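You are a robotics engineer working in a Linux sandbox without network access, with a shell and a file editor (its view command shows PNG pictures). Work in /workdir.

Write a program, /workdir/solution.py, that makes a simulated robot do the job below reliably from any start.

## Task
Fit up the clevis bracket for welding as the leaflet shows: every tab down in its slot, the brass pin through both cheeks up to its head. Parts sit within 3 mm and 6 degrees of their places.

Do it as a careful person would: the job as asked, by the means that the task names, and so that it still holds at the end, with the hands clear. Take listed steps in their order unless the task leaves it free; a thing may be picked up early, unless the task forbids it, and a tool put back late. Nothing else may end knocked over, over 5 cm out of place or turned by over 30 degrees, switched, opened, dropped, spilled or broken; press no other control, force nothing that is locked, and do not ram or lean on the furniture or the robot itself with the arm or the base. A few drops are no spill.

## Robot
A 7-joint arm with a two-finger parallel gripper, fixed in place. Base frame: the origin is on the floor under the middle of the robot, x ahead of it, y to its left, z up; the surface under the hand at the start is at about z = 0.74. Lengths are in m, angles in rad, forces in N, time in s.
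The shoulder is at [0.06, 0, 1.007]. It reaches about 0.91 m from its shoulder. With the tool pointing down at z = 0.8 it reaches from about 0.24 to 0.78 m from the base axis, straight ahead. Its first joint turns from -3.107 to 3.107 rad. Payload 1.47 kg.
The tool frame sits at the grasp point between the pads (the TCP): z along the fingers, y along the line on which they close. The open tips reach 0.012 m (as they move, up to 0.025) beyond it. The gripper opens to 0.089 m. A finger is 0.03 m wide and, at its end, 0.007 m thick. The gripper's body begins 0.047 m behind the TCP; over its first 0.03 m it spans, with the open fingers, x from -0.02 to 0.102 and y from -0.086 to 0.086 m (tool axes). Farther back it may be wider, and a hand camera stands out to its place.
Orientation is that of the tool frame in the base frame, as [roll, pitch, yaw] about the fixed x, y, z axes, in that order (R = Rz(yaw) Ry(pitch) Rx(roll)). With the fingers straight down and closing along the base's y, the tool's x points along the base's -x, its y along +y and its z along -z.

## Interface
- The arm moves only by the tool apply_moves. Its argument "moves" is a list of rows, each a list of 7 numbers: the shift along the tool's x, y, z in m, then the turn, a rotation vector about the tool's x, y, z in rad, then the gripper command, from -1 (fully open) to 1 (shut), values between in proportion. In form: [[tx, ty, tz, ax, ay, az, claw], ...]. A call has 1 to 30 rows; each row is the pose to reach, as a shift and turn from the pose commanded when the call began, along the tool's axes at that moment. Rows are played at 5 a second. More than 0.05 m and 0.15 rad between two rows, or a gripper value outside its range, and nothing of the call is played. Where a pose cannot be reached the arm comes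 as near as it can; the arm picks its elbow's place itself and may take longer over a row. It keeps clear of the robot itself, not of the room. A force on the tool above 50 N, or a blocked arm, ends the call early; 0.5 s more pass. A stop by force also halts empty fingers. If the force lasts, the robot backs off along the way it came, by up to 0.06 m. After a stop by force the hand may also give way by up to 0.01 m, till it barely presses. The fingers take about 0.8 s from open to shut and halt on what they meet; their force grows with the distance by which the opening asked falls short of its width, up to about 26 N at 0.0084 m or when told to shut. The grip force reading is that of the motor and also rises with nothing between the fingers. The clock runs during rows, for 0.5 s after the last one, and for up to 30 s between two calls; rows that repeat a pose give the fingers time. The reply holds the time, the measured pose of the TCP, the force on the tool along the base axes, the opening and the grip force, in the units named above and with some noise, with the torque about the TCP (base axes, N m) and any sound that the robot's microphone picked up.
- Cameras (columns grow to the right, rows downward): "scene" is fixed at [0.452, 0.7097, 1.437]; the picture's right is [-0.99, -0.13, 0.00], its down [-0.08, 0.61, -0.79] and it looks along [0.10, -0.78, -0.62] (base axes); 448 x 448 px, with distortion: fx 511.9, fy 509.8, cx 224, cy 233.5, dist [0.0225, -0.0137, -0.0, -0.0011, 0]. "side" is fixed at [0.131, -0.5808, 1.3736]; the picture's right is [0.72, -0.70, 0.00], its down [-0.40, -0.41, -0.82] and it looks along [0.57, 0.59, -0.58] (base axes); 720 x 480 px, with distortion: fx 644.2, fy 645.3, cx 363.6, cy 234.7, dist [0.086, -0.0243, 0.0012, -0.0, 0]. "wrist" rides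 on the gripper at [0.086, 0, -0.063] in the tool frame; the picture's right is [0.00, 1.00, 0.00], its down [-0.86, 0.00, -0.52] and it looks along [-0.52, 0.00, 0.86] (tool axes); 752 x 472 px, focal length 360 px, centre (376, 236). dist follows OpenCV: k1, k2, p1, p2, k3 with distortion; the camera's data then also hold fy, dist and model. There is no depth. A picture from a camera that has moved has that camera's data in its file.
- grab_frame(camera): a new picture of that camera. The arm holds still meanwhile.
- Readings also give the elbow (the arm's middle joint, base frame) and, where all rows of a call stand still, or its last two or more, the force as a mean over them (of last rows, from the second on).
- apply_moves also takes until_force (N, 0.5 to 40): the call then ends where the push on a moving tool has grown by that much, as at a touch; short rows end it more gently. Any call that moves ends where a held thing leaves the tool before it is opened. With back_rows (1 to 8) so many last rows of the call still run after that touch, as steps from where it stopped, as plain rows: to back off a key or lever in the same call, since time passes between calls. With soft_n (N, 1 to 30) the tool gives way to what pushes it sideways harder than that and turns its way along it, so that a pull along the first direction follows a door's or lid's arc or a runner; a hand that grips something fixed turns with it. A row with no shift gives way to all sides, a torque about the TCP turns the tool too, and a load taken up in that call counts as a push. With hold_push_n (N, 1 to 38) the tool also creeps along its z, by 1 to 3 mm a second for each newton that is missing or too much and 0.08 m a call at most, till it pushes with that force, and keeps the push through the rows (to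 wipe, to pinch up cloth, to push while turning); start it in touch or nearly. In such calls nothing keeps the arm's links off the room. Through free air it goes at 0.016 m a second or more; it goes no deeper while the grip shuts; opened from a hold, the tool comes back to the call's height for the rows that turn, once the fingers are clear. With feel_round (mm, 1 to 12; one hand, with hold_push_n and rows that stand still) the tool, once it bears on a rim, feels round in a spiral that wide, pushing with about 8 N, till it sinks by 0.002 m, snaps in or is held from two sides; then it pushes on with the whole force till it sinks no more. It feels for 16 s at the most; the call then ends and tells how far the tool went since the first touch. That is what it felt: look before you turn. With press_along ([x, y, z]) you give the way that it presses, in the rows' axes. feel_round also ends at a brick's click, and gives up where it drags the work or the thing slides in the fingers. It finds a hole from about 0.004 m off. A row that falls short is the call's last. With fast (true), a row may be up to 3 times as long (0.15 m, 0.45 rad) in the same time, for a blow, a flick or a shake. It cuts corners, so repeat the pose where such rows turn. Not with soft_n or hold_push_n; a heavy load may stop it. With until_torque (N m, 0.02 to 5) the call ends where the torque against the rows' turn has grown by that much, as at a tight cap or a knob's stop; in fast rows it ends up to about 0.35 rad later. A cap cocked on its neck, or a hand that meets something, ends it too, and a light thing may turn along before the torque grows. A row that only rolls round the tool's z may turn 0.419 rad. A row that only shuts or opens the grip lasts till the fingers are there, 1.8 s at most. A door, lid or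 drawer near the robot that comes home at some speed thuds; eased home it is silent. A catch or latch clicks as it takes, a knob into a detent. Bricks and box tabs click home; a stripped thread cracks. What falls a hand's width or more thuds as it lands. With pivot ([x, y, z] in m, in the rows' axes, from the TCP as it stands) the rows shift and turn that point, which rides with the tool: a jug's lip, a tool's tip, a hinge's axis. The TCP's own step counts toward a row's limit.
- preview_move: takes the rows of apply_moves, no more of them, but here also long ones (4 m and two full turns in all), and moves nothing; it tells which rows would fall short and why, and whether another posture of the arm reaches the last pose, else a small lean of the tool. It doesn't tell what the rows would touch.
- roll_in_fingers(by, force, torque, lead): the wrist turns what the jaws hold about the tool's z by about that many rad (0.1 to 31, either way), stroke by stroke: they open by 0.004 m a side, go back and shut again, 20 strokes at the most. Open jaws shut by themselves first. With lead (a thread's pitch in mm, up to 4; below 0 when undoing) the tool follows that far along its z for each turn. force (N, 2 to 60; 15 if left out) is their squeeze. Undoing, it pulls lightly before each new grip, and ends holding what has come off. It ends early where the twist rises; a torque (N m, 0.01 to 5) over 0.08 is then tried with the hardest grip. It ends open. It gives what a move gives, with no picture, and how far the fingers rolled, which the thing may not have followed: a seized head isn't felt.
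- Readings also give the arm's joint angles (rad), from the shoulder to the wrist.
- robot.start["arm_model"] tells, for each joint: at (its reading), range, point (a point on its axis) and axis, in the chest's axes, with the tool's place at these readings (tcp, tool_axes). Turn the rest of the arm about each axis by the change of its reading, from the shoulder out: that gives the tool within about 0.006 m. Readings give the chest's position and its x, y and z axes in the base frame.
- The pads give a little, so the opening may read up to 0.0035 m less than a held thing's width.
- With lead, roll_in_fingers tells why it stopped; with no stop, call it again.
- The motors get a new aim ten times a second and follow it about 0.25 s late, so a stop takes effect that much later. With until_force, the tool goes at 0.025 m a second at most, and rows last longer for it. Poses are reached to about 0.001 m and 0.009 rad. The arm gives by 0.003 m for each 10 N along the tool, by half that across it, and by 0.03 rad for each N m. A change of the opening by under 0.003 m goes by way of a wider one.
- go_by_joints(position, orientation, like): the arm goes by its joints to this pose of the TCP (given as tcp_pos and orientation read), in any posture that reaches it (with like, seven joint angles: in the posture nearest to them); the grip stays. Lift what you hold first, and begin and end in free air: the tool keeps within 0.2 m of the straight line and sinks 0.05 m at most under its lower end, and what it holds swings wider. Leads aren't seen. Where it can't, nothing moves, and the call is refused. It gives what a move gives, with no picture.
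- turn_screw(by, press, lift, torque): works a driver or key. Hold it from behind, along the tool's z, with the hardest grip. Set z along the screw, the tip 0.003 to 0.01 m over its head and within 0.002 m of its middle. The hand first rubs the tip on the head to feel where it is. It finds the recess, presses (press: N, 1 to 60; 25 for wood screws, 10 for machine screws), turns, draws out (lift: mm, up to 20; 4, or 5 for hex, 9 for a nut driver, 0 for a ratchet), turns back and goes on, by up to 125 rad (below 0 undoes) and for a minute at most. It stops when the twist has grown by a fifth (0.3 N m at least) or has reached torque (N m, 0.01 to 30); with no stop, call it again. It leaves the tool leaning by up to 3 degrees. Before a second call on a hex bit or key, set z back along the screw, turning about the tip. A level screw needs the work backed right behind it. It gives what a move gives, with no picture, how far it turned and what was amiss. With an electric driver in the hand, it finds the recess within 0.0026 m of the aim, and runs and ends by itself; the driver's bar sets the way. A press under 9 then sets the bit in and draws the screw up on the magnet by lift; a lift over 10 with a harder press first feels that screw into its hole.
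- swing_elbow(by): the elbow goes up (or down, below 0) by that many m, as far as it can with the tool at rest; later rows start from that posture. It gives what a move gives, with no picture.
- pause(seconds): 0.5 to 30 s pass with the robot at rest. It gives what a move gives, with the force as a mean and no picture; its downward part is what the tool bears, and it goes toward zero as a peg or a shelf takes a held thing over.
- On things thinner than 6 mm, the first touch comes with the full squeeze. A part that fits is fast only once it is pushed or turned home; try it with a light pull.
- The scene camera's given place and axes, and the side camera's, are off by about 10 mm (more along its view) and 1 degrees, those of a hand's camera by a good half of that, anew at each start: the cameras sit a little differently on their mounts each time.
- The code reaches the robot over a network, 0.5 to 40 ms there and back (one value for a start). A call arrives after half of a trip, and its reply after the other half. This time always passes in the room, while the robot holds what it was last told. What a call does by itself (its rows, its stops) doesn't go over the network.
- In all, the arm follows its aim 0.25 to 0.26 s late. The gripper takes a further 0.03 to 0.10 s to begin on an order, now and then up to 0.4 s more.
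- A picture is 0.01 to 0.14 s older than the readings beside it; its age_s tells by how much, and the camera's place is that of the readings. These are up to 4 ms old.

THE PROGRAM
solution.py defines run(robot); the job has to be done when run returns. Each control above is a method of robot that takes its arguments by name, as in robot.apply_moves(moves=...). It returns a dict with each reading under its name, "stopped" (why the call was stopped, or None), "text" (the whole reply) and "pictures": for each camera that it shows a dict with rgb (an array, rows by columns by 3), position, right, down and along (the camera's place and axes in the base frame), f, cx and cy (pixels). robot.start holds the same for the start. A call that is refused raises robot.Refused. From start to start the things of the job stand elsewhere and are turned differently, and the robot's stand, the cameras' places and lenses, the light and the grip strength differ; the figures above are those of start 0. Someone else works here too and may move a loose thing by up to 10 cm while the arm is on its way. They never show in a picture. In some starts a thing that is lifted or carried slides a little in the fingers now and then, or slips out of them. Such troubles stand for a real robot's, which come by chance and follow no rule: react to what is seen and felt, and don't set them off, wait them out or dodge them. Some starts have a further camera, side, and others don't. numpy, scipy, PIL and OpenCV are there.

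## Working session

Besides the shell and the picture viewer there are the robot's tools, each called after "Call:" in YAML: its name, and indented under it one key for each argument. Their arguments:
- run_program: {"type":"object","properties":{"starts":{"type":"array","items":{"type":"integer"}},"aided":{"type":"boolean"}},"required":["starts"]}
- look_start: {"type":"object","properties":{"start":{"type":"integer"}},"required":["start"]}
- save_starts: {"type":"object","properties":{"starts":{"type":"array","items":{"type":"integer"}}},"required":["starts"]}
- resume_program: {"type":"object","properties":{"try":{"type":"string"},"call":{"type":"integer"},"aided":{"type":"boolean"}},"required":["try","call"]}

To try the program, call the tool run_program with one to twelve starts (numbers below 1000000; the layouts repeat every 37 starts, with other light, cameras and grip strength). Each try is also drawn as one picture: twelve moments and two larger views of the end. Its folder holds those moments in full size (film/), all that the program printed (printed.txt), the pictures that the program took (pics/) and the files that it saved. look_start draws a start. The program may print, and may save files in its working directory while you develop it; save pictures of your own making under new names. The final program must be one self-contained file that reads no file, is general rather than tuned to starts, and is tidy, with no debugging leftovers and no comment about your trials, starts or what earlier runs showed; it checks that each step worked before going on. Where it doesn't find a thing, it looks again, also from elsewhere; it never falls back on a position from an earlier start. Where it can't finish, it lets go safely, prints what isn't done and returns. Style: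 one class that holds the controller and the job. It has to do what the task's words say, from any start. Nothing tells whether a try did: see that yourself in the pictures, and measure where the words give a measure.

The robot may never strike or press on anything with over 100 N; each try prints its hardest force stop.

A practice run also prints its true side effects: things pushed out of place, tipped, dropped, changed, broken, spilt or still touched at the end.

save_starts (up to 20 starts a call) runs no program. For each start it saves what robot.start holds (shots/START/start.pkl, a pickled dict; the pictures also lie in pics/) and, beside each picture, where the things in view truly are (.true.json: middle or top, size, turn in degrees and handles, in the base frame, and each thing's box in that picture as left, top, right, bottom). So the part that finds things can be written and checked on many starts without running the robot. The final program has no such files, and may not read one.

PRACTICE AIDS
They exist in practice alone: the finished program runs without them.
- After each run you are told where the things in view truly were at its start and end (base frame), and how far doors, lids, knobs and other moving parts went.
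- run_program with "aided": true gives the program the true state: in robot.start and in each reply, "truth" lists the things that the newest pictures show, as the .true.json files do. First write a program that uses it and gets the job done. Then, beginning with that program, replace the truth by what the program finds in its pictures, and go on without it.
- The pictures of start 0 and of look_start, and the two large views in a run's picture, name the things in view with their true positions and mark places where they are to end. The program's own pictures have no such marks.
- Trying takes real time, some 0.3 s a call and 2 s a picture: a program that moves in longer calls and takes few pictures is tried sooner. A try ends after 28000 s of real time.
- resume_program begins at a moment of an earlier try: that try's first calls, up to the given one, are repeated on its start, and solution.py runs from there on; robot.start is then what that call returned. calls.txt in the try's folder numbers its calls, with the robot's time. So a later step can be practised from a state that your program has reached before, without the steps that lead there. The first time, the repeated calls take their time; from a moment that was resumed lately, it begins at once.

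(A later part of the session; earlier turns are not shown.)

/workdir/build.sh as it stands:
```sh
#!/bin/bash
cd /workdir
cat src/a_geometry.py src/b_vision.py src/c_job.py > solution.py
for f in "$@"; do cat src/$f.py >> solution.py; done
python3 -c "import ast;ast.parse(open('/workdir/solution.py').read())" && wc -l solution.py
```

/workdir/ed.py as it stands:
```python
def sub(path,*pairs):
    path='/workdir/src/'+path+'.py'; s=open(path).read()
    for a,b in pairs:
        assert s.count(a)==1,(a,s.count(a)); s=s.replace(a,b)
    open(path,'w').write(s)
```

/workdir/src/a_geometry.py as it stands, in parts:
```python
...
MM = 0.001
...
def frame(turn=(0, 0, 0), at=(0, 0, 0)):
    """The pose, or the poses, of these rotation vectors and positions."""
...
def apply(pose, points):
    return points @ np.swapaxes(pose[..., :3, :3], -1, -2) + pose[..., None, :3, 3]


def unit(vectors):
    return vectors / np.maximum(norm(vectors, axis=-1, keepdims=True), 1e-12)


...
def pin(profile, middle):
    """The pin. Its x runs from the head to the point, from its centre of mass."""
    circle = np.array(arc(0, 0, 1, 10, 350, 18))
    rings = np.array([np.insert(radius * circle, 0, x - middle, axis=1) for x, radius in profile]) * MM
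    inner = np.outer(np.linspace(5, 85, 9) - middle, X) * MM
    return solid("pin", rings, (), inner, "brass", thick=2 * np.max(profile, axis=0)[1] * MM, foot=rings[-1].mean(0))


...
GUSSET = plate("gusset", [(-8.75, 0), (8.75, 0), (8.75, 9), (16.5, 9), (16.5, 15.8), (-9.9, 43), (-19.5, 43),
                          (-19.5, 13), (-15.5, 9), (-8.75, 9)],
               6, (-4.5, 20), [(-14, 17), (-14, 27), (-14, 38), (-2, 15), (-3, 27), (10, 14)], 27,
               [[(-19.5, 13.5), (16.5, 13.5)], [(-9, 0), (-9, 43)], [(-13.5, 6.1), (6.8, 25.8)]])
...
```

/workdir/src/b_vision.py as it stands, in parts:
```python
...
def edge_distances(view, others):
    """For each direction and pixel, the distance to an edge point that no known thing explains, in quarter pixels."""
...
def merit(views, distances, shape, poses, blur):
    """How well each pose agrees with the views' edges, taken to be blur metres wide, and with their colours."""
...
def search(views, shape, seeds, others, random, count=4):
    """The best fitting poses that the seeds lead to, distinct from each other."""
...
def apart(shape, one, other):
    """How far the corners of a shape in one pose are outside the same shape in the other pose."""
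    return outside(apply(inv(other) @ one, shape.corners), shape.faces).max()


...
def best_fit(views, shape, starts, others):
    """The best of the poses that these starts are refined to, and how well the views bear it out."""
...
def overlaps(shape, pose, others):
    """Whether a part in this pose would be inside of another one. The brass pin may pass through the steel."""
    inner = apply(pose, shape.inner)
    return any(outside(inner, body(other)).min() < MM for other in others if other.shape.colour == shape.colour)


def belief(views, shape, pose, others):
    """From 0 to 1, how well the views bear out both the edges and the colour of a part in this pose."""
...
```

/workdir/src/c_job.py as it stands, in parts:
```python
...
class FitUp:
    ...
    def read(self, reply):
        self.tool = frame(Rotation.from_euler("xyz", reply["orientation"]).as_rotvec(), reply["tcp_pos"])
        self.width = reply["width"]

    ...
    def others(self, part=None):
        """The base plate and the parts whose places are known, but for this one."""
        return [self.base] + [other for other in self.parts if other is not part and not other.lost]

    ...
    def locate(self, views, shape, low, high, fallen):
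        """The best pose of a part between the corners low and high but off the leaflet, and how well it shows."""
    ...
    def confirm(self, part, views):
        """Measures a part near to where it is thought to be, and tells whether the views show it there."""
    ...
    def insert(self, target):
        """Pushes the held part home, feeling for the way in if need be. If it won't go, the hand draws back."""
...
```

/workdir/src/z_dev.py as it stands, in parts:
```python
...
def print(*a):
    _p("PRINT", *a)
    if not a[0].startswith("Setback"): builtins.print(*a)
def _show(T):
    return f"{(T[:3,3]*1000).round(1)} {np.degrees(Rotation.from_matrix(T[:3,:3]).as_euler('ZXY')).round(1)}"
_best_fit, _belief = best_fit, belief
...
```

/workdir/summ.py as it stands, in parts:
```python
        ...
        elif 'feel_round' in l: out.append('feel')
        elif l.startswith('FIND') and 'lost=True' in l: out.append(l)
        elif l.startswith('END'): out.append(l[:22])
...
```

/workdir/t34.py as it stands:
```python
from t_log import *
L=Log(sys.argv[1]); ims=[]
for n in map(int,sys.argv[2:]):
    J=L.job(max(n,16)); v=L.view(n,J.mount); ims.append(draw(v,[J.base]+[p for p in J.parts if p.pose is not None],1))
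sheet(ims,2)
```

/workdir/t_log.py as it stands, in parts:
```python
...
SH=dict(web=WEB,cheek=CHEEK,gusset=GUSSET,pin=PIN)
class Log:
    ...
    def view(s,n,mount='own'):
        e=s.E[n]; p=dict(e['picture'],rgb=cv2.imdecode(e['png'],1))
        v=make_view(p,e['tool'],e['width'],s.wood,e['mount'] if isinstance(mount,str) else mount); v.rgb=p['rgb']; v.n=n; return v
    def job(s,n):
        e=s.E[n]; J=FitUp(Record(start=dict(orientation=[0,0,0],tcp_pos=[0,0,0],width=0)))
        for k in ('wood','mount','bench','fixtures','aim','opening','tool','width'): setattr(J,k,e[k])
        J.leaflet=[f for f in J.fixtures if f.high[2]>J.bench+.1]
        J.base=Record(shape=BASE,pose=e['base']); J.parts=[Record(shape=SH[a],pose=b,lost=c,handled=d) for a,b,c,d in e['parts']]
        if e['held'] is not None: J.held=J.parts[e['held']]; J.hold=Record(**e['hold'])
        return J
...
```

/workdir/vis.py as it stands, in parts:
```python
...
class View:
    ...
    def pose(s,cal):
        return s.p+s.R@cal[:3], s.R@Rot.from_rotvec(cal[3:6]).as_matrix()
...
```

```bash
cd /workdir; python3 summ.py 024 | sed -e 's/Setback: the //g; s/ out of the fingers.//g; s/ lost=True//g; s/pic [0-9]* //g' -e 's/\(\[stage [^]]*\]\) \1/\1/g' | cut -c1-1500; for s in 178 11 133 134; do echo == $s; tac runs/024_start$s/dbg.txt | awk '{print} /INSERT True/{exit}' | tac | head -8 | cut -c1-40,55-220 ; done
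```

```text
024_start11 I I I SLID [ 0.1 -0.4 1.7] [-0. -0. -0.] I I feel I SLID [-0.4 0.5 1.7] [0. 0. 0.] SLID [-0.8 0.1 -1.6] [-0. -0. 0.] I I <The bracket is fitted up.> END 648.5 cpu 77.79649 | min presence [(0.57, 'web'), (0.61, 'gusset')] min fit [(0.17, 'cheek'), (0.3, 'web')] pin rel ['[-0.3 -7.3 49.2]']
024_start133 <web slipped> FIND web c52 HOOK noplan web cpu 1.0 HOOK nudge True [ 0.505  0.17   0.792  3.665 -0.     0.   ] [-0.078 -0.045  0.   ] FIND web c83 [stage w w0.041 c25] <fingers didn't shut on the web.> [stage w w0.041 c25] I [stage w w0.035 c10] SLID [-0.2 -0.6 -1.9] [ 0. -0. -0.1] [stage w w0.035 c10] I I I I I <gusset slipped> FIND gusset c368 [stage g w0.036 c25] I [stage g w0.036 c10] <gusset slipped> FIND gusset c437 [stage g w0.036 c10] I feel I <gusset slipped> FIND gusset c543 feel I feel I I <The bracket is fitted up.> END 1322.0 cpu 142.264 | min presence [(0.64, 'gusset'), (0.69, 'gusset')] min fit [(-0.0, 'web'), (0.14, 'cheek')] pin rel ['[ 0.8 -6.9 48.9]']
024_start134 I I I <gusset slipped> FIND gusset c165 <gusset slipped> FIND gusset c200 SLID [-0.1 0.2 -7.2] [-0. 0. 0.] I I feel I <gusset slipped> FIND gusset c345 [stage g w0.036 c10] SLID [ 0.1 -0.3 -1.5] [-0. 0. -0.] [stage g w0.036 c10] I SLID [-0.9 0.6 -2.2] [ 0. 0. -0.] feel I I I [stage g w0.006 c10] I <gusset slipped> FIND gusset c559 HOOK noplan gusset cpu 1.2 HOOK nudge True [ 0.659 -0.051  0.791  4.712 -0.     0.   ] [-0.09  0.    0.  ] FIND gusset c589 [stage g w0.036 c25] I [stage g w0.036 c10] SLID [-0.1 -0.3 -2. ] [-0. 0. 0.] [stage g w0.036 c10] I I I <The bracket is fitted up.> END 1478.1 cpu 162.535 | min presence [(0.65, 'gusset'), (0.69, 'web')] min fit [(0.13, 'cheek'), (0.29, 'web')] pin rel ['[-0.2 -8.  49.2]']
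024_start178 feel I I feel I I <gusset slipped> FIND gusset c195 SLID [ 0.3 -0.6 -1.7] [-0.1 -0. -0. ] I HOOK noplan gusset cpu 1.3 HOOK nudge True [ 0.63   0.146  0.794  4.712 -0.     0.   ] [-0.09  0.    0.  ] FIND gusset c277 [stage g w0.036 c10] SLID [-0.1 0.5 -1.7] [0. 0. 0.] [stage g w0.036 c10] I I <gusset slipped> FIND gusset c387 <gusset slipped> FIND gusset c423 HOOK noplan gusset cpu 1.2 HOOK nudge True [ 0.674 -0.086  0.773  4.712 -0.     0.   ] [-0.   -0.06  0.  ] FIND gusset c451 HOOK noplan gusset cpu 1.0 HOOK nudge True [ 0.675 -0.144  0.773  4.451 -0.     0.   ] [-0.023 -0.087  0.   ] FIND gusset c485 [stage g w0.036 c25] <fingers didn't shut on the gusset.> [stage g w0.036 c25] I [stage g w0.036 c10] SLID [-0.1 0.1 -1.5] [ 0.1 -0. -0.1] [stage g w0.036 c10] I feel I feel I I <The bracket is fitted up.> END 1433.7 cpu 157.943 | min presence [(0.62, 'web'), (0.65, 'gusset')] min fit [(-0.0, 'gusset'), (0.12, 'cheek')] pin rel ['[-0.2 -7.8 49.6]']
== 178
   INSERT True foot [-0.4  1.   0.3]
  c717 t1386 n3 [ 0.675  0.056  0.818  4.   ] e[-0.4 -0.2  1.1] w[-2. -0. -2.] F[-0.5, -0.6, -0.2] q[-0.1  0.1  0.9 -1.5] 0.0335 
  c718 t1387 n3 [ 0.675  0.033  0.818  4.   ] e[ 0.   0.8 -0.6] w[-2. -0. -2.] F[0.2, 0.5, 0.7] q[-0.1  0.1  0.9 -1.6] 0.0335 until_force=10 
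  c719 t1389 n3 [ 0.675  0.033  0.818  4.   ] e[-0.1  0.6 -0.6] w[-2.  2. -2.] F[0.0, -0.2, 1.0] q[-0.1  0.1  0.9 -1.6] 0.0 
  c720 t1392 n15 [ 0.675  0.048  0.818  0.   ] e[ 0.7 -7.2  0.3] w[-2. -0. -2.] F[-0.1, -0.6, -0.4] q[-0.1  0.1  0.9 -1.6] 0.0 until_force=4 in row 12: the force on the tool changed by as muc
  c721 t1394 n7 [ 0.676  0.035  0.819  4.   ] e[-0.2 -0.4 -0.6] w[-2. -0. -2.] F[-0.1, -0.2, -0.3] q[-0.1  0.1  0.9 -1.6] 0.0 until_force=20 
  c722 t1395 n3 [ 0.676  0.035  0.819  4.   ] e[-0.2 -0.4 -0.6] w[-2. -0. -2.] F[-0.6, -0.4, -0.3] q[-0.1  0.1  0.9 -1.6] 0.0101 
  c723 t1398 n5 [ 0.676  0.035  0.864  4.   ] e[-0.1 -1.1 -0.3] w[-2. -0. -2.] F[-0.1, 0.7, 0.3] q[-0.1  0.1  1.  -1.6] 0.0101 until_force=10 
== 11
   INSERT True foot [-1.2  0.6  0.3]
  c320 t603 n3 [ 0.576 -0.045  0.819  4.   ] e[-1.   2.1  0.8] w[-2. -2. -2.] F[0.5, -0.9, -0.2] q[-0.1  0.1  0.8 -1.7] 0.0326 
  c321 t604 n3 [ 0.576 -0.068  0.819  4.   ] e[ 0.7  3.  -1.9] w[-2. -2. -2.] F[0.3, -0.2, -0.4] q[-0.1  0.1  0.8 -1.7] 0.0326 until_force=10 
  c322 t606 n3 [ 0.576 -0.068  0.819  4.   ] e[ 0.7  3.  -1.9] w[-2. -2. -2.] F[-0.5, -0.9, 0.1] q[-0.1  0.1  0.8 -1.7] 0.0 
  c323 t609 n15 [ 0.576 -0.053  0.819  4.   ] e[-0.1 -4.2  0.3] w[-4. -2. -2.] F[-0.8, -1.0, 0.3] q[-0.1  0.1  0.8 -1.7] 0.0 until_force=4 in row 13: the force on the tool changed by as muc
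  c324 t611 n6 [ 0.575 -0.064  0.82   4.   ] e[-0.4 -0.  -1.5] w[-2. -2. -2.] F[-0.4, -0.1, 0.2] q[-0.1  0.1  0.7 -1.7] 0.0 until_force=20 
  c325 t612 n3 [ 0.575 -0.064  0.82   4.   ] e[-0.4 -0.  -1.5] w[-2. -2. -2.] F[0.6, -0.3, -0.5] q[-0.1  0.1  0.7 -1.7] 0.0099 
  c326 t614 n5 [ 0.575 -0.064  0.865  4.   ] e[-0.5  0.8 -0.5] w[-2. -2. -2.] F[-0.1, -0.2, -0.4] q[-0.1  0.   0.9 -1.7] 0.0099 until_force=10 
== 133
   INSERT True foot [-0.3  1.2  0. ]
  c659 t1276 n3 [ 0.576  0.057  0.819  4.   ] e[-0.1  0.  -0.1] w[0. 1. 2.] F[-0.7, -0.6, -0.9] q[-0.3  0.1  0.8 -1.6] 0.0334 
  c660 t1277 n3 [ 0.576  0.034  0.819  4.   ] e[-0.3  0.1  0.2] w[2. 1. 2.] F[-0.1, -0.3, 0.0] q[-0.3  0.1  0.8 -1.6] 0.0334 until_force=10 
  c661 t1279 n3 [ 0.576  0.034  0.819  4.   ] e[-0.  -0.   0.3] w[2. 1. 2.] F[-0.3, 0.3, -0.6] q[-0.3  0.1  0.8 -1.6] 0.0002 
  c662 t1282 n16 [ 0.576  0.049  0.819  0.   ] e[ 0.3 -5.5  0.4] w[0. 1. 2.] F[0.3, -1.0, -0.3] q[-0.3  0.1  0.8 -1.6] 0.0002 until_force=4 in row 15: the force on the tool changed by as muc
  c663 t1284 n6 [ 0.576  0.037  0.819  4.   ] e[-0.6 -0.6 -0.1] w[2. 1. 0.] F[0.0, 0.3, -0.6] q[-0.3  0.1  0.8 -1.6] 0.0002 until_force=20 
  c664 t1285 n3 [ 0.576  0.037  0.819  4.   ] e[-0.7 -0.5 -0.1] w[2. 1. 2.] F[0.1, 0.6, 0.8] q[-0.3  0.1  0.8 -1.6] 0.0101 
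  c665 t1288 n5 [ 0.576  0.037  0.864  4.   ] e[-0.6 -0.3 -1. ] w[2. 1. 0.] F[0.2, 0.4, -0.7] q[-0.3  0.1  0.9 -1.6] 0.0101 until_force=10 
== 134
   INSERT True foot [0.3 0.  0.2]
  c743 t1430 n3 [ 0.674 -0.046  0.817  4.   ] e[ 0.   0.2 -0.8] w[ 2. -2. -3.] F[0.8, -0.4, 0.7] q[-0.1  0.1  0.9 -1.7] 0.0339 
  c744 t1432 n3 [ 0.674 -0.069  0.817  4.   ] e[ 0.8 -0.3  0.2] w[ 2. -2. -3.] F[0.7, 0.0, -0.2] q[-0.1  0.1  0.9 -1.7] 0.0339 until_force=10 
  c745 t1433 n3 [ 0.674 -0.069  0.817  4.   ] e[ 0.8 -0.3  0.1] w[ 2. -2. -3.] F[-0.2, -0.5, 0.3] q[-0.1  0.1  0.9 -1.7] 0.0 
  c746 t1437 n15 [ 0.674 -0.054  0.817  0.   ] e[-0.1 -4.2 -0.2] w[-1. -0. -4.] F[-0.1, -1.5, 0.8] q[-0.1  0.1  0.9 -1.7] 0.0 until_force=4 in row 15: the force on the tool changed by as muc
  c747 t1439 n6 [ 0.674 -0.064  0.817  4.   ] e[-0.2  0.1  0.9] w[-1. -2. -4.] F[0.3, 0.0, 0.0] q[-0.1  0.1  0.9 -1.7] 0.0 until_force=20 
  c748 t1440 n3 [ 0.674 -0.064  0.817  4.   ] e[-0.2  0.1  0.9] w[-1. -2.  4.] F[0.4, 0.0, -0.1] q[-0.1  0.1  0.9 -1.7] 0.0098 
  c749 t1442 n5 [ 0.674 -0.064  0.862  4.   ] e[-0.   0.1  1.2] w[-1. -2.  4.] F[-0.3, -0.7, 0.1] q[-0.1  0.   1.  -1.7] 0.0098 until_force=10 
```

```bash
cd /workdir && grep -E 'PLAN|SLID|INSERT|found rel|truth|PRINT|HOOK|feel_round|PICKED' runs/024_start178/dbg.txt | awk '/slipped/{c++} c==1' | head -24 | cut -c1-170; echo;  grep -E 'PLAN|SLID|INSERT|found rel|truth|PRINT|HOOK|feel_round' runs/024_start134/dbg.txt | awk '/slipped/{c++} c==3' | tail -32 | cut -c1-150
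```

```text
PRINT Setback: the gusset slipped out of the fingers.
   found rel [-96.5 -58.5  -6.6] [-109.1   -0.     1.6] cpu 6.0
      truth [0.579, 0.043, 0.758] 70.0 90 est-true [-0.8 -4.3 -6.1]
   found rel [-97.7 -57.4  -4.9] [-105.5   -4.1   -1. ] cpu 1.6
      truth [0.579, 0.043, 0.758] 70.0 90 est-true [-1.6 -3.2 -4.3]
PLAN gusset pick [0.579 0.04  0.777 1.301 0.002 0.073] put [ 0.648  0.144  0.793  4.712  0.    -0.   ] width 0.006 cost 0.93 0 room 2.3 2.0 cpu 3.1
   PICKED [1.2 0.  0.5] [-0.   0.  -0.1]
PLAN gusset pick [0.579 0.038 0.797 1.303 0.003 0.076] put [ 0.648  0.145  0.793  4.712 -0.002  0.   ] width 0.006 cost 0.93 0 room 9.0 3.2 cpu 0.0
   SLID True pic 63 [ 0.3 -0.6 -1.7] [-0.1 -0.  -0. ]
      truth [0.536, 0.154, 0.805] 78.0 91 est-true [ 0.4  3.1 -5.9]
PLAN gusset pick [ 0.536  0.158  0.824  4.711 -0.006  0.004] put [ 0.647  0.145  0.794  4.713 -0.002  0.   ] width 0.006 cost 0.93 0 room 8.4 2.9 cpu 0.0
   SLID False pic 64 [0. 0. 0.] [ 0.  0. -0.]
      truth [0.535, 0.152, 0.807] 78.0 91 est-true [ 0.6  3.8 -6.2]
   INSERT True foot [ 1.9  4.3 -0.1]
   found rel [-45.4  45.7   4.6] [132.3  85.8  43.8] cpu 10.2
      truth [0.627, 0.147, 0.763] 176.0 85 est-true [ 0.4  0.5 -1.4]
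   found rel [-45.3  45.7   4.2] [141.7  84.9  34.6] cpu 1.6
      truth [0.627, 0.147, 0.763] 176.0 85 est-true [ 0.6  0.5 -1.8]
HOOK noplan gusset cpu 1.3
HOOK nudge True [ 0.63   0.146  0.794  4.712 -0.     0.   ] [-0.09  0.    0.  ]
   found rel [-119.2   47.6  -15. ] [ 41.   90.  139.2] cpu 5.6
      truth [0.553, 0.149, 0.743] -179.0 90 est-true [ 0.5  0.2 -0.9]
   found rel [-119.3   47.8  -15. ] [ 63.6  90.  116.9] cpu 1.4
      truth [0.553, 0.149, 0.743] -179.0 90 est-true [ 0.4  0.3 -0.9]

      truth [0.729, -0.223, 0.765] 0.0 0 est-true [-0.2 -0.4 -1.1]
PLAN gusset pick [ 0.731 -0.223  0.783  3.145 -0.014  0.003] put [ 0.646  0.046  0.789  4.712  0.    -0.   ] width 0.006 cost 0.25 0 room 9.0 4.7 cpu 
PLAN gusset pick [ 0.731 -0.223  0.804  3.144 -0.014  0.004] put [ 0.646  0.046  0.789  4.712 -0.001  0.   ] width 0.006 cost 0.25 0 room -1000.0 5.2 
   SLID False pic 120 [ 0. -0.  0.] [-0.  0. -0.]
      truth [0.535, 0.057, 0.801] 90.0 0 est-true [-0.  -0.2 -0.6]
   INSERT True foot [ 0.5 -0.   0.3]
   found rel [-27.9  40.9  10.5] [90.1 -0.4  0.3] cpu 1.3
      truth [0.647, 0.044, 0.771] 90.0 0 est-true [-0.5 -0.8 -2. ]
   found rel [  51.4 -277.     5.1] [ 0.2 -0.6  0. ] cpu 1.7
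      truth [0.729, -0.277, 0.765] 0.0 0 est-true [-0.3 -0.7 -1.4]
PLAN gusset pick [ 0.731 -0.277  0.785  3.145 -0.011 -0.08 ] put [ 0.702 -0.048  0.791  1.57  -0.08   0.   ] width 0.006 cost 0.38 0 room 9.0 2.6 cpu 
PLAN gusset pick [ 0.73  -0.277  0.805  3.143 -0.015 -0.08 ] put [ 0.702 -0.047  0.791  1.57  -0.08   0.   ] width 0.006 cost 0.38 0 room 9.0 1.3 cpu 
   SLID False pic 128 [ 0. -0.  0.] [-0.  0. -0.]
      truth [0.533, -0.058, 0.802] -90.0 0 est-true [ 0.1 -0.2 -0.8]
   INSERT True foot [0.4 0.2 0.1]
   found rel [ 27.8 -42.9  11. ] [-89.9   0.3   0.5] cpu 1.2
      truth [0.703, -0.046, 0.771] -90.0 0 est-true [-0.9 -0.6 -1.5]
   found rel [  51.5 -331.3    5.1] [-1.6 -0.2  0.8] cpu 1.3
      truth [0.729, -0.331, 0.765] 0.0 0 est-true [-0.2 -1.1 -1.4]
PLAN gusset pick [ 0.722 -0.332  0.785  3.114 -0.008 -0.146] put [ 0.501 -0.199  0.782  2.717 -0.066 -0.146] width 0.006 cost 0.00 10 room 9.0 9.0 cpu
PLAN gusset pick [ 0.723 -0.332  0.806  3.116 -0.009 -0.147] put [ 0.502 -0.2    0.783  2.717 -0.067 -0.147] width 0.006 cost 0.00 10 room -1000.0 9.0
   SLID False pic 136 [ 0. -0.  0.] [-0.  0.  0.]
      truth [0.507, -0.202, 0.796] -24.0 1 est-true [-0.5 -0.  -0.8]
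   INSERT True foot [0.6 0.1 0.6]
   found rel [-169.4 -200.9    1.9] [-24.    0.3  -0.2] cpu 1.5
      truth [0.508, -0.202, 0.761] -24.0 0 est-true [-0.4 -0.7 -0.6]
   found rel [-169.1 -201.2    2. ] [-24.2   0.1   0.3] cpu 1.4
      truth [0.508, -0.202, 0.761] -24.0 0 est-true [-0.1 -1.1 -0.6]
PLAN gusset pick [ 0.512 -0.205  0.78   2.719  0.005  0.004] put [ 0.646 -0.05   0.789  1.57   0.    -0.   ] width 0.006 cost 0.38 0 room 9.0 4.9 cpu 
PLAN gusset pick [ 0.512 -0.206  0.798  2.72   0.003  0.006] put [ 0.646 -0.05   0.788  1.57   0.002 -0.   ] width 0.006 cost 0.38 0 room 9.0 3.7 cpu 
   SLID False pic 144 [0. 0. 0.] [-0.  0.  0.]
      truth [0.534, -0.057, 0.802] -90.0 1 est-true [ 0.2 -0.4 -1.4]
```

```bash
cd /workdir && grep -A32 -m1 'slipped' runs/024_start178/dbg.txt | grep -E 'fit' | cut -c1-150; cat t36.py; python3 t34.py 024_start178 55 57 59 61
```

```text
      fit gusset 0.63 [578.4  42.1 752.2] [-107.1   -3.2    1.3] from first 0.7mm views [52, 53, 54, 55]
      fit gusset 0.67 [579.2  41.6 750.5] [-109.2   -0.     1.6] from first 2.3mm views [56, 57, 58]
      fit gusset 0.67 [578.1  42.7 752.2] [-105.5   -4.1   -1. ] from first 3.1mm views [59, 60, 61]
import re,glob
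for f in sorted(glob.glob('runs/0[12]*/dbg.txt')):
    if f<'runs/016': continue
    t=open(f).read(); out=[]
    for blk in re.split(r'\n(?=FIND)',t)[1:]:
        head=blk.split('   found rel')[0]; fits=re.findall(r'fit (\w+) (\S+)',head)
        if 'lost=True' in blk.split('\n')[0] or len(fits)>1:
            m=re.search(r'found rel.*\n.*est-true \[(.*?)\]',blk)
            e=max(abs(float(x)) for x in m[1].split()) if m else -1
            out.append(blk.split()[1][0]+':'+'/'.join(b[1:] for a,b in fits)+(f'(e{e:.0f})' if not 0<=e<3 else ''))
    if out: print(f[5:-8],' '.join(out))
```

View /workdir/v/a.png

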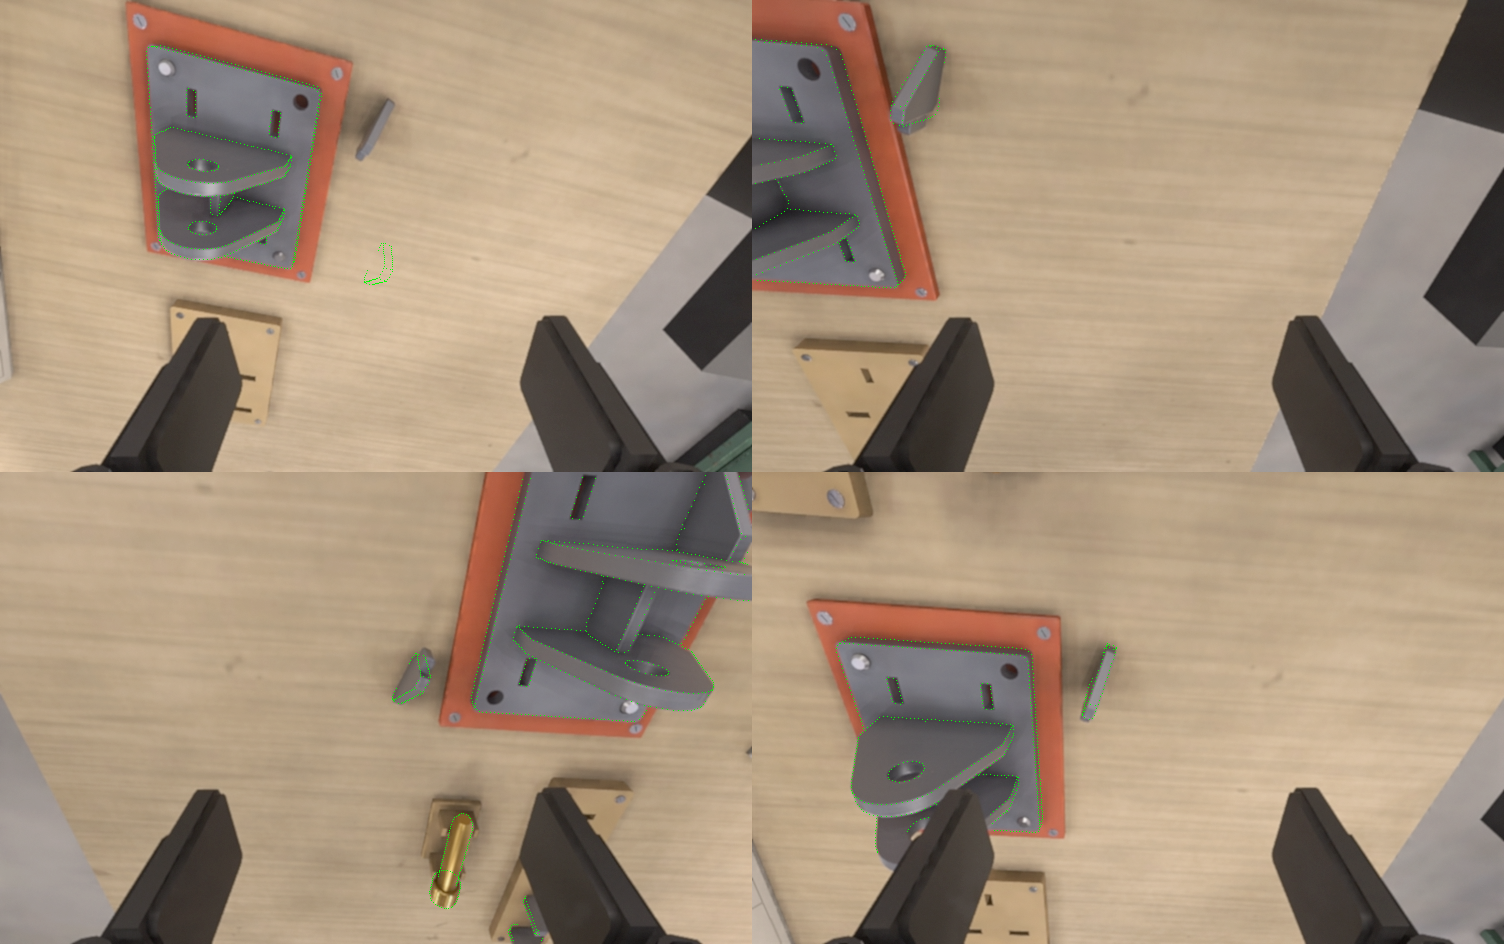

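```bash
cd /workdir && cat > t44.py <<'E'
from t_log import *
L=Log('024_start178')
def show(T): return f"{(T[:3,3]*1000).round(1)} {np.degrees(Rotation.from_matrix(T[:3,:3]).as_euler('ZXY')).round(1)}"
for ns in ([52,53,54,55],[56,57,58],[59,60,61]):
    J=L.job(ns[0]); V=[L.view(n) for n in ns]
    part=[p for p in L.job(59).parts if p.shape is GUSSET and norm(p.pose[:2,3]-(.579,.042))<.01][0]
    oth=[o for o in J.others() if norm(o.pose[:2,3]-(.579,.042))>.01]
    ax=unit(np.array([1,0,1.])); piv=np.array([-19.5+4.5,0,9-20])*MM
    flip=frame(at=piv)@frame(ax*np.pi)@frame(at=-piv)
    for nm,p0 in (('asis',part.pose),('flip',part.pose@flip)):
        seeds = p0 @ frame(J.random.normal(0, 0.08, (3000, 3)), J.random.normal(0, 0.004, (3000, 3)))
        c=search(V,GUSSET,seeds,oth,J.random,2); p,s=best_fit(V,GUSSET,c,oth)
        D=[edge_distances(v,oth) for v in V]
        print(ns,nm,round(s,2),show(p),'low',(apply(p,GUSSET.corners)[:,2].min()-J.bench).round(4),'merit',merit(V,D,GUSSET,p[None],.0006).round(2),merit(V,D,GUSSET,p[None],.0025).round(2))
    if len(ns)==4:
        for k in range(6):
            J.random=np.random.default_rng(k); c=np.array([.57,.12]); p,s=J.locate(V,GUSSET,c-.12,c+.12,True); print('  locate',round(s,2),show(p))
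E
python3 t44.py
```

```text
[52, 53, 54, 55] asis 0.63 [578.4  42.1 752.2] [-107.1   -3.2    1.4] low -0.0073 merit [1.7] [2.11]
[52, 53, 54, 55] flip 0.55 [580.1  44.  754. ] [ 70.2  -0.8 -90.6] low -0.0003 merit [1.87] [2.53]
  locate 0.63 [578.6  42.9 753.1] [-107.4   -3.5    1.2]
  locate 0.55 [579.3  44.9 755. ] [-107.5   -3.9   -0.9]
  locate 0.59 [578.8  43.6 753.6] [-107.6   -3.6   -0.1]
  locate 0.6 [578.7  43.1 753.1] [-107.4   -3.4    0.1]
  locate 0.55 [579.1  44.5 754.7] [-107.1   -4.1   -1.6]
  locate 0.56 [579.3  44.8 755. ] [-107.8   -3.7   -1.4]
[56, 57, 58] asis 0.6 [579.1  41.2 750.3] [-109.5    0.     0.1] low -0.0088 merit [1.49] [1.98]
[56, 57, 58] flip 0.72 [580.2  44.3 753.7] [ 70.5  -0.3 -90. ] low -0.0004 merit [1.9] [2.51]
[59, 60, 61] asis 0.66 [579.   41.8 751. ] [-108.9   -0.     2.4] low -0.0086 merit [1.53] [1.97]
[59, 60, 61] flip 0.71 [579.9  44.2 753.9] [ 70.6  -0.3 -90. ] low -0.0001 merit [1.92] [2.5]
```

```bash
cd /workdir && cat > /tmp/e4.py <<'E'
import sys; sys.path.insert(0,'/workdir')
from ed import sub
sub('a_geometry',
("""TAB = 9 * MM
""","""TAB = 9 * MM
BASE_HEIGHT = 18 * MM
"""))
sub('b_vision',
("""        scores = merit(views, distances, shape, tried.reshape(-1, 4, 4), blur * MM).reshape(len(poses), -1)
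""","""        scores = merit(views, distances, shape, tried.reshape(-1, 4, 4), blur * MM).reshape(len(poses), -1)
        if others:
            scores -= 10 * buried(shape, tried, others[0])
"""),
("""def search(views, shape, seeds, others, random, count=4):
    \"\"\"The best fitting poses that the seeds lead to, distinct from each other.\"\"\"
""","""def buried(shape, poses, base):
    \"\"\"Which of the poses would put a part into the bench.\"\"\"
    return apply(poses, shape.corners)[..., 2].min(-1) < base.pose[2, 3] - BASE_HEIGHT - 3 * MM


def search(views, shape, seeds, others, random, count=4):
    \"\"\"The best fitting distinct poses that the seeds lead to. others are the known things, the base plate first.\"\"\"
"""),
("""    if overlaps(shape, pose, others):
        return 0
""","""    if overlaps(shape, pose, others) or buried(shape, pose, others[0]):
        return 0
"""))
sub('c_job',
("np.r_[corners.mean(0), self.bench + 0.018])","np.r_[corners.mean(0), self.bench + BASE_HEIGHT])"),
("self.bench = self.base.pose[2, 3] - 0.018","self.bench = self.base.pose[2, 3] - BASE_HEIGHT"),
("floor, floor + 0.018)]","floor, floor + BASE_HEIGHT)]"))
E
python3 /tmp/e4.py; python3 t44.py; cat > t45.py <<'E'
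from t_log import *
import glob,os
R=[]
for d in sorted(glob.glob('/workdir/runs/02[0-9]_*')):
    name=os.path.basename(d)
    if not os.path.exists(d+'/log.pkl'): continue
    L=Log(name); seen=set()
    for n,e in L.E.items():
        for k,(a,p,lost,h) in enumerate(e['parts']):
            if p is None or lost or k==e['held']: continue
            low=round((apply(p,SH[a].corners)[:,2].min()-e['bench'])*1000,1)
            if (k,low) not in seen: seen.add((k,low)); R.append((low,name,n,a))
print(len(R),*sorted(R)[:14],sep='\n')
E
python3 t45.py
```

```text
[52, 53, 54, 55] asis 0 [579.5  45.6 755.8] [-107.3   -4.1   -0.4] low -0.0035 merit [1.56] [2.11]
[52, 53, 54, 55] flip 0.54 [580.1  44.1 754.2] [ 70.3  -0.5 -90.7] low -0.0002 merit [1.84] [2.54]
  locate 0.55 [580.   43.8 754. ] [ 70.4  -0.8 -90.3]
  locate 0.55 [580.1  43.9 754.1] [ 70.3  -0.8 -90.6]
  locate 0.49 [581.4  48.6 758.8] [-110.3   -1.5    2.7]
  locate 0.48 [581.3  48.4 758.2] [-110.1   -1.5   -0.3]
  locate 0.54 [579.9  46.2 756.8] [ 71.7   3.7 -90.1]
  locate 0.54 [579.1  44.2 754.2] [ 72.2   3.9 -91.8]
[56, 57, 58] asis 0.44 [581.5  47.7 757.3] [-109.4    0.4   -1. ] low -0.0018 merit [1.14] [1.58]
[56, 57, 58] flip 0.72 [580.2  44.3 753.7] [ 70.5  -0.3 -89.9] low -0.0003 merit [1.92] [2.52]
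[59, 60, 61] asis 0.42 [581.   47.3 757.2] [-109.4    0.4    0.1] low -0.0019 merit [1.02] [1.6]
[59, 60, 61] flip 0.71 [579.9  44.1 753.9] [ 70.6  -0.4 -90.2] low -0.0002 merit [1.9] [2.5]
1433
(np.float64(-8.9), '024_start178', 59, 'gusset')
(np.float64(-7.1), '024_start178', 62, 'gusset')
(np.float64(-6.8), '023_start180', 69, 'gusset')
(np.float64(-6.5), '024_start134', 65, 'gusset')
(np.float64(-6.2), '024_start134', 62, 'gusset')
(np.float64(-2.0), '020_start16', 77, 'gusset')
(np.float64(-1.9), '020_start16', 74, 'gusset')
(np.float64(-1.8), '024_start133', 27, 'web')
(np.float64(-1.4), '020_start16', 71, 'gusset')
(np.float64(-1.0), '020_start9', 69, 'gusset')
(np.float64(-1.0), '024_start134', 51, 'gusset')
(np.float64(-1.0), '024_start178', 97, 'gusset')
(np.float64(-0.9), '023_start177', 76, 'gusset')
(np.float64(-0.9), '023_start180', 75, 'gusset')
```

```bash
cd /workdir && cat > /tmp/e5.py <<'E'
import sys; sys.path.insert(0,'/workdir')
from ed import sub
sub('a_geometry',
("""PIN = pin([""","""GUSSET_ON_ITS_BACK = frame(unit(X + Z) * np.pi, (Z - X) * 4 * MM)
PIN = pin(["""))
sub('c_job',
("""        seeds = part.pose @ frame(self.random.normal(0, 0.08, (3000, 3)), self.random.normal(0, 0.004, (3000, 3)))
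        pose, score = best_fit(views, shape, [part.pose, *search(views, shape, seeds, others, self.random, 2)], others)
""","""        scatter = frame(self.random.normal(0, 0.08, (3000, 3)), self.random.normal(0, 0.004, (3000, 3)))
        starts = [part.pose, *search(views, shape, part.pose @ scatter, others, self.random, 2)]
        if shape is GUSSET and part.lost:
            starts += search(views, shape, part.pose @ GUSSET_ON_ITS_BACK @ scatter, others, self.random, 2)
        pose, score = best_fit(views, shape, starts, others)
"""))
E
python3 /tmp/e5.py; cat > t46.py <<'E'
from t_log import *
import glob,os,re
def show(T): return f"{(T[:3,3]*1000).round(1)} {np.degrees(Rotation.from_matrix(T[:3,:3]).as_euler('ZXY')).round()}"
for d in sorted(glob.glob('/workdir/runs/02[234]_*')):
    name=os.path.basename(d); t=open(d+'/dbg.txt').read(); L=None
    for blk in re.split(r'\n(?=FIND)',t)[1:]:
        if not blk.startswith('FIND gusset lost=True'): continue
        fits=re.findall(r'fit gusset (\S+) .* views (\[.*\])',blk.split('   found rel')[0])
        L=L or Log(name); old=fits[-1][0]; ns=eval(fits[-1][1])
        J=L.job(ns[0]); V=[L.view(n) for n in ns]; part=[p for p in J.parts if p.lost][0]; p0=part.pose
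        b=[]; J.confirm(part,V); s=belief(V,GUSSET,part.pose,J.others(part))
        tr=[x for n in ns for x in L.E[n]['truth'] if 'gusset' in x['name']]
        c=apply(part.pose,(GUSSET.corners.min(0)+GUSSET.corners.max(0))[None]/2)[0]
        x=min(tr,key=lambda x:norm(x['centre']-c))
        print(name[2:],old,f'{s:.2f}',f'moved {apart(GUSSET,part.pose,p0)*1000:.0f}','err',((c-x['centre'])*1000).round(),'tilt',x['tilt'],round(np.degrees(np.arccos(part.pose[2,2]))))
E
python3 t46.py
```

```text
2_start120 0.74 0.75 moved 1 err [-1. -0. -1.] tilt 103 103
2_start120 0.84 0.82 moved 1 err [-1.  0. -1.] tilt 90 90
2_start120 0.82 0.80 moved 1 err [-1.  1. -1.] tilt 90 90
2_start121 0.78 0.75 moved 1 err [ 0. -1. -1.] tilt 90 90
2_start121 0.92 0.92 moved 0 err [ 0. -1. -1.] tilt 0 0
2_start131 0.83 0.83 moved 1 err [-0. -1. -1.] tilt 90 90
2_start132 0.82 0.82 moved 1 err [ 1.  1. -0.] tilt 90 90
2_start133 0.82 0.83 moved 1 err [ 0.  1. -1.] tilt 90 90
2_start133 0.81 0.77 moved 1 err [ 1.  0. -1.] tilt 90 90
2_start133 0.79 0.78 moved 1 err [ 1.  1. -1.] tilt 90 90
2_start133 0.90 0.90 moved 1 err [ 1.  1. -1.] tilt 0 0
2_start134 0.85 0.85 moved 0 err [-1. -1. -2.] tilt 0 0
2_start134 0.74 0.75 moved 1 err [-1.  0. -1.] tilt 90 89
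2_start134 0.83 0.83 moved 1 err [-1. -1. -1.] tilt 90 90
2_start134 0.90 0.90 moved 0 err [-0. -1. -0.] tilt 0 0
3_start177 0.86 0.85 moved 1 err [ 0. -0. -1.] tilt 90 90
3_start177 0.88 0.84 moved 1 err [ 1. -0. -1.] tilt 90 90
3_start177 0.96 0.96 moved 1 err [ 1. -1. -1.] tilt 0 0
3_start177 0.83 0.83 moved 1 err [ 1.  0. -2.] tilt 90 90
3_start178 0.88 0.88 moved 0 err [ 1.  1. -1.] tilt 0 1
3_start180 0.87 0.87 moved 0 err [ 0. -1.  0.] tilt 0 0
3_start181 0.81 0.81 moved 0 err [-0.  1. -1.] tilt 90 89
3_start181 0.81 0.82 moved 1 err [-1.  0. -1.] tilt 90 90
3_start185 0.88 0.88 moved 1 err [-1.  1. -1.] tilt 0 0
4_start133 0.79 0.79 moved 1 err [ 1.  1. -1.] tilt 90 90
4_start133 0.83 0.76 moved 1 err [ 2. -0. -1.] tilt 90 90
4_start133 0.88 0.88 moved 0 err [ 0.  1. -1.] tilt 0 0
4_start134 0.86 0.86 moved 0 err [-0. -0. -0.] tilt 43 43
4_start134 0.74 0.82 moved 6 err [-0. -2. -1.] tilt 90 91
4_start134 0.79 0.78 moved 0 err [-1.  0. -1.] tilt 90 89
4_start134 0.79 0.79 moved 1 err [-1.  0. -2.] tilt 90 90
4_start134 0.76 0.76 moved 1 err [ 0. -0. -1.] tilt 73 74
4_start178 0.67 0.72 moved 8 err [ 1. -0. -1.] tilt 90 90
4_start178 0.75 0.76 moved 1 err [ 0.  0. -1.] tilt 90 90
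4_start178 0.83 0.83 moved 0 err [ 1.  0. -1.] tilt 0 0
4_start178 0.74 0.70 moved 0 err [ 1.  0. -1.] tilt 90 90
4_start178 0.77 0.75 moved 0 err [ 1.  1. -1.] tilt 90 90
4_start178 0.73 0.72 moved 1 err [ 1.  1. -1.] tilt 90 90
```

```bash
cd /workdir && ./build.sh z_dev; cat src/[abc]_*.py | awk 'length>120' | wc -l
```

```text
1314 solution.py
0
```

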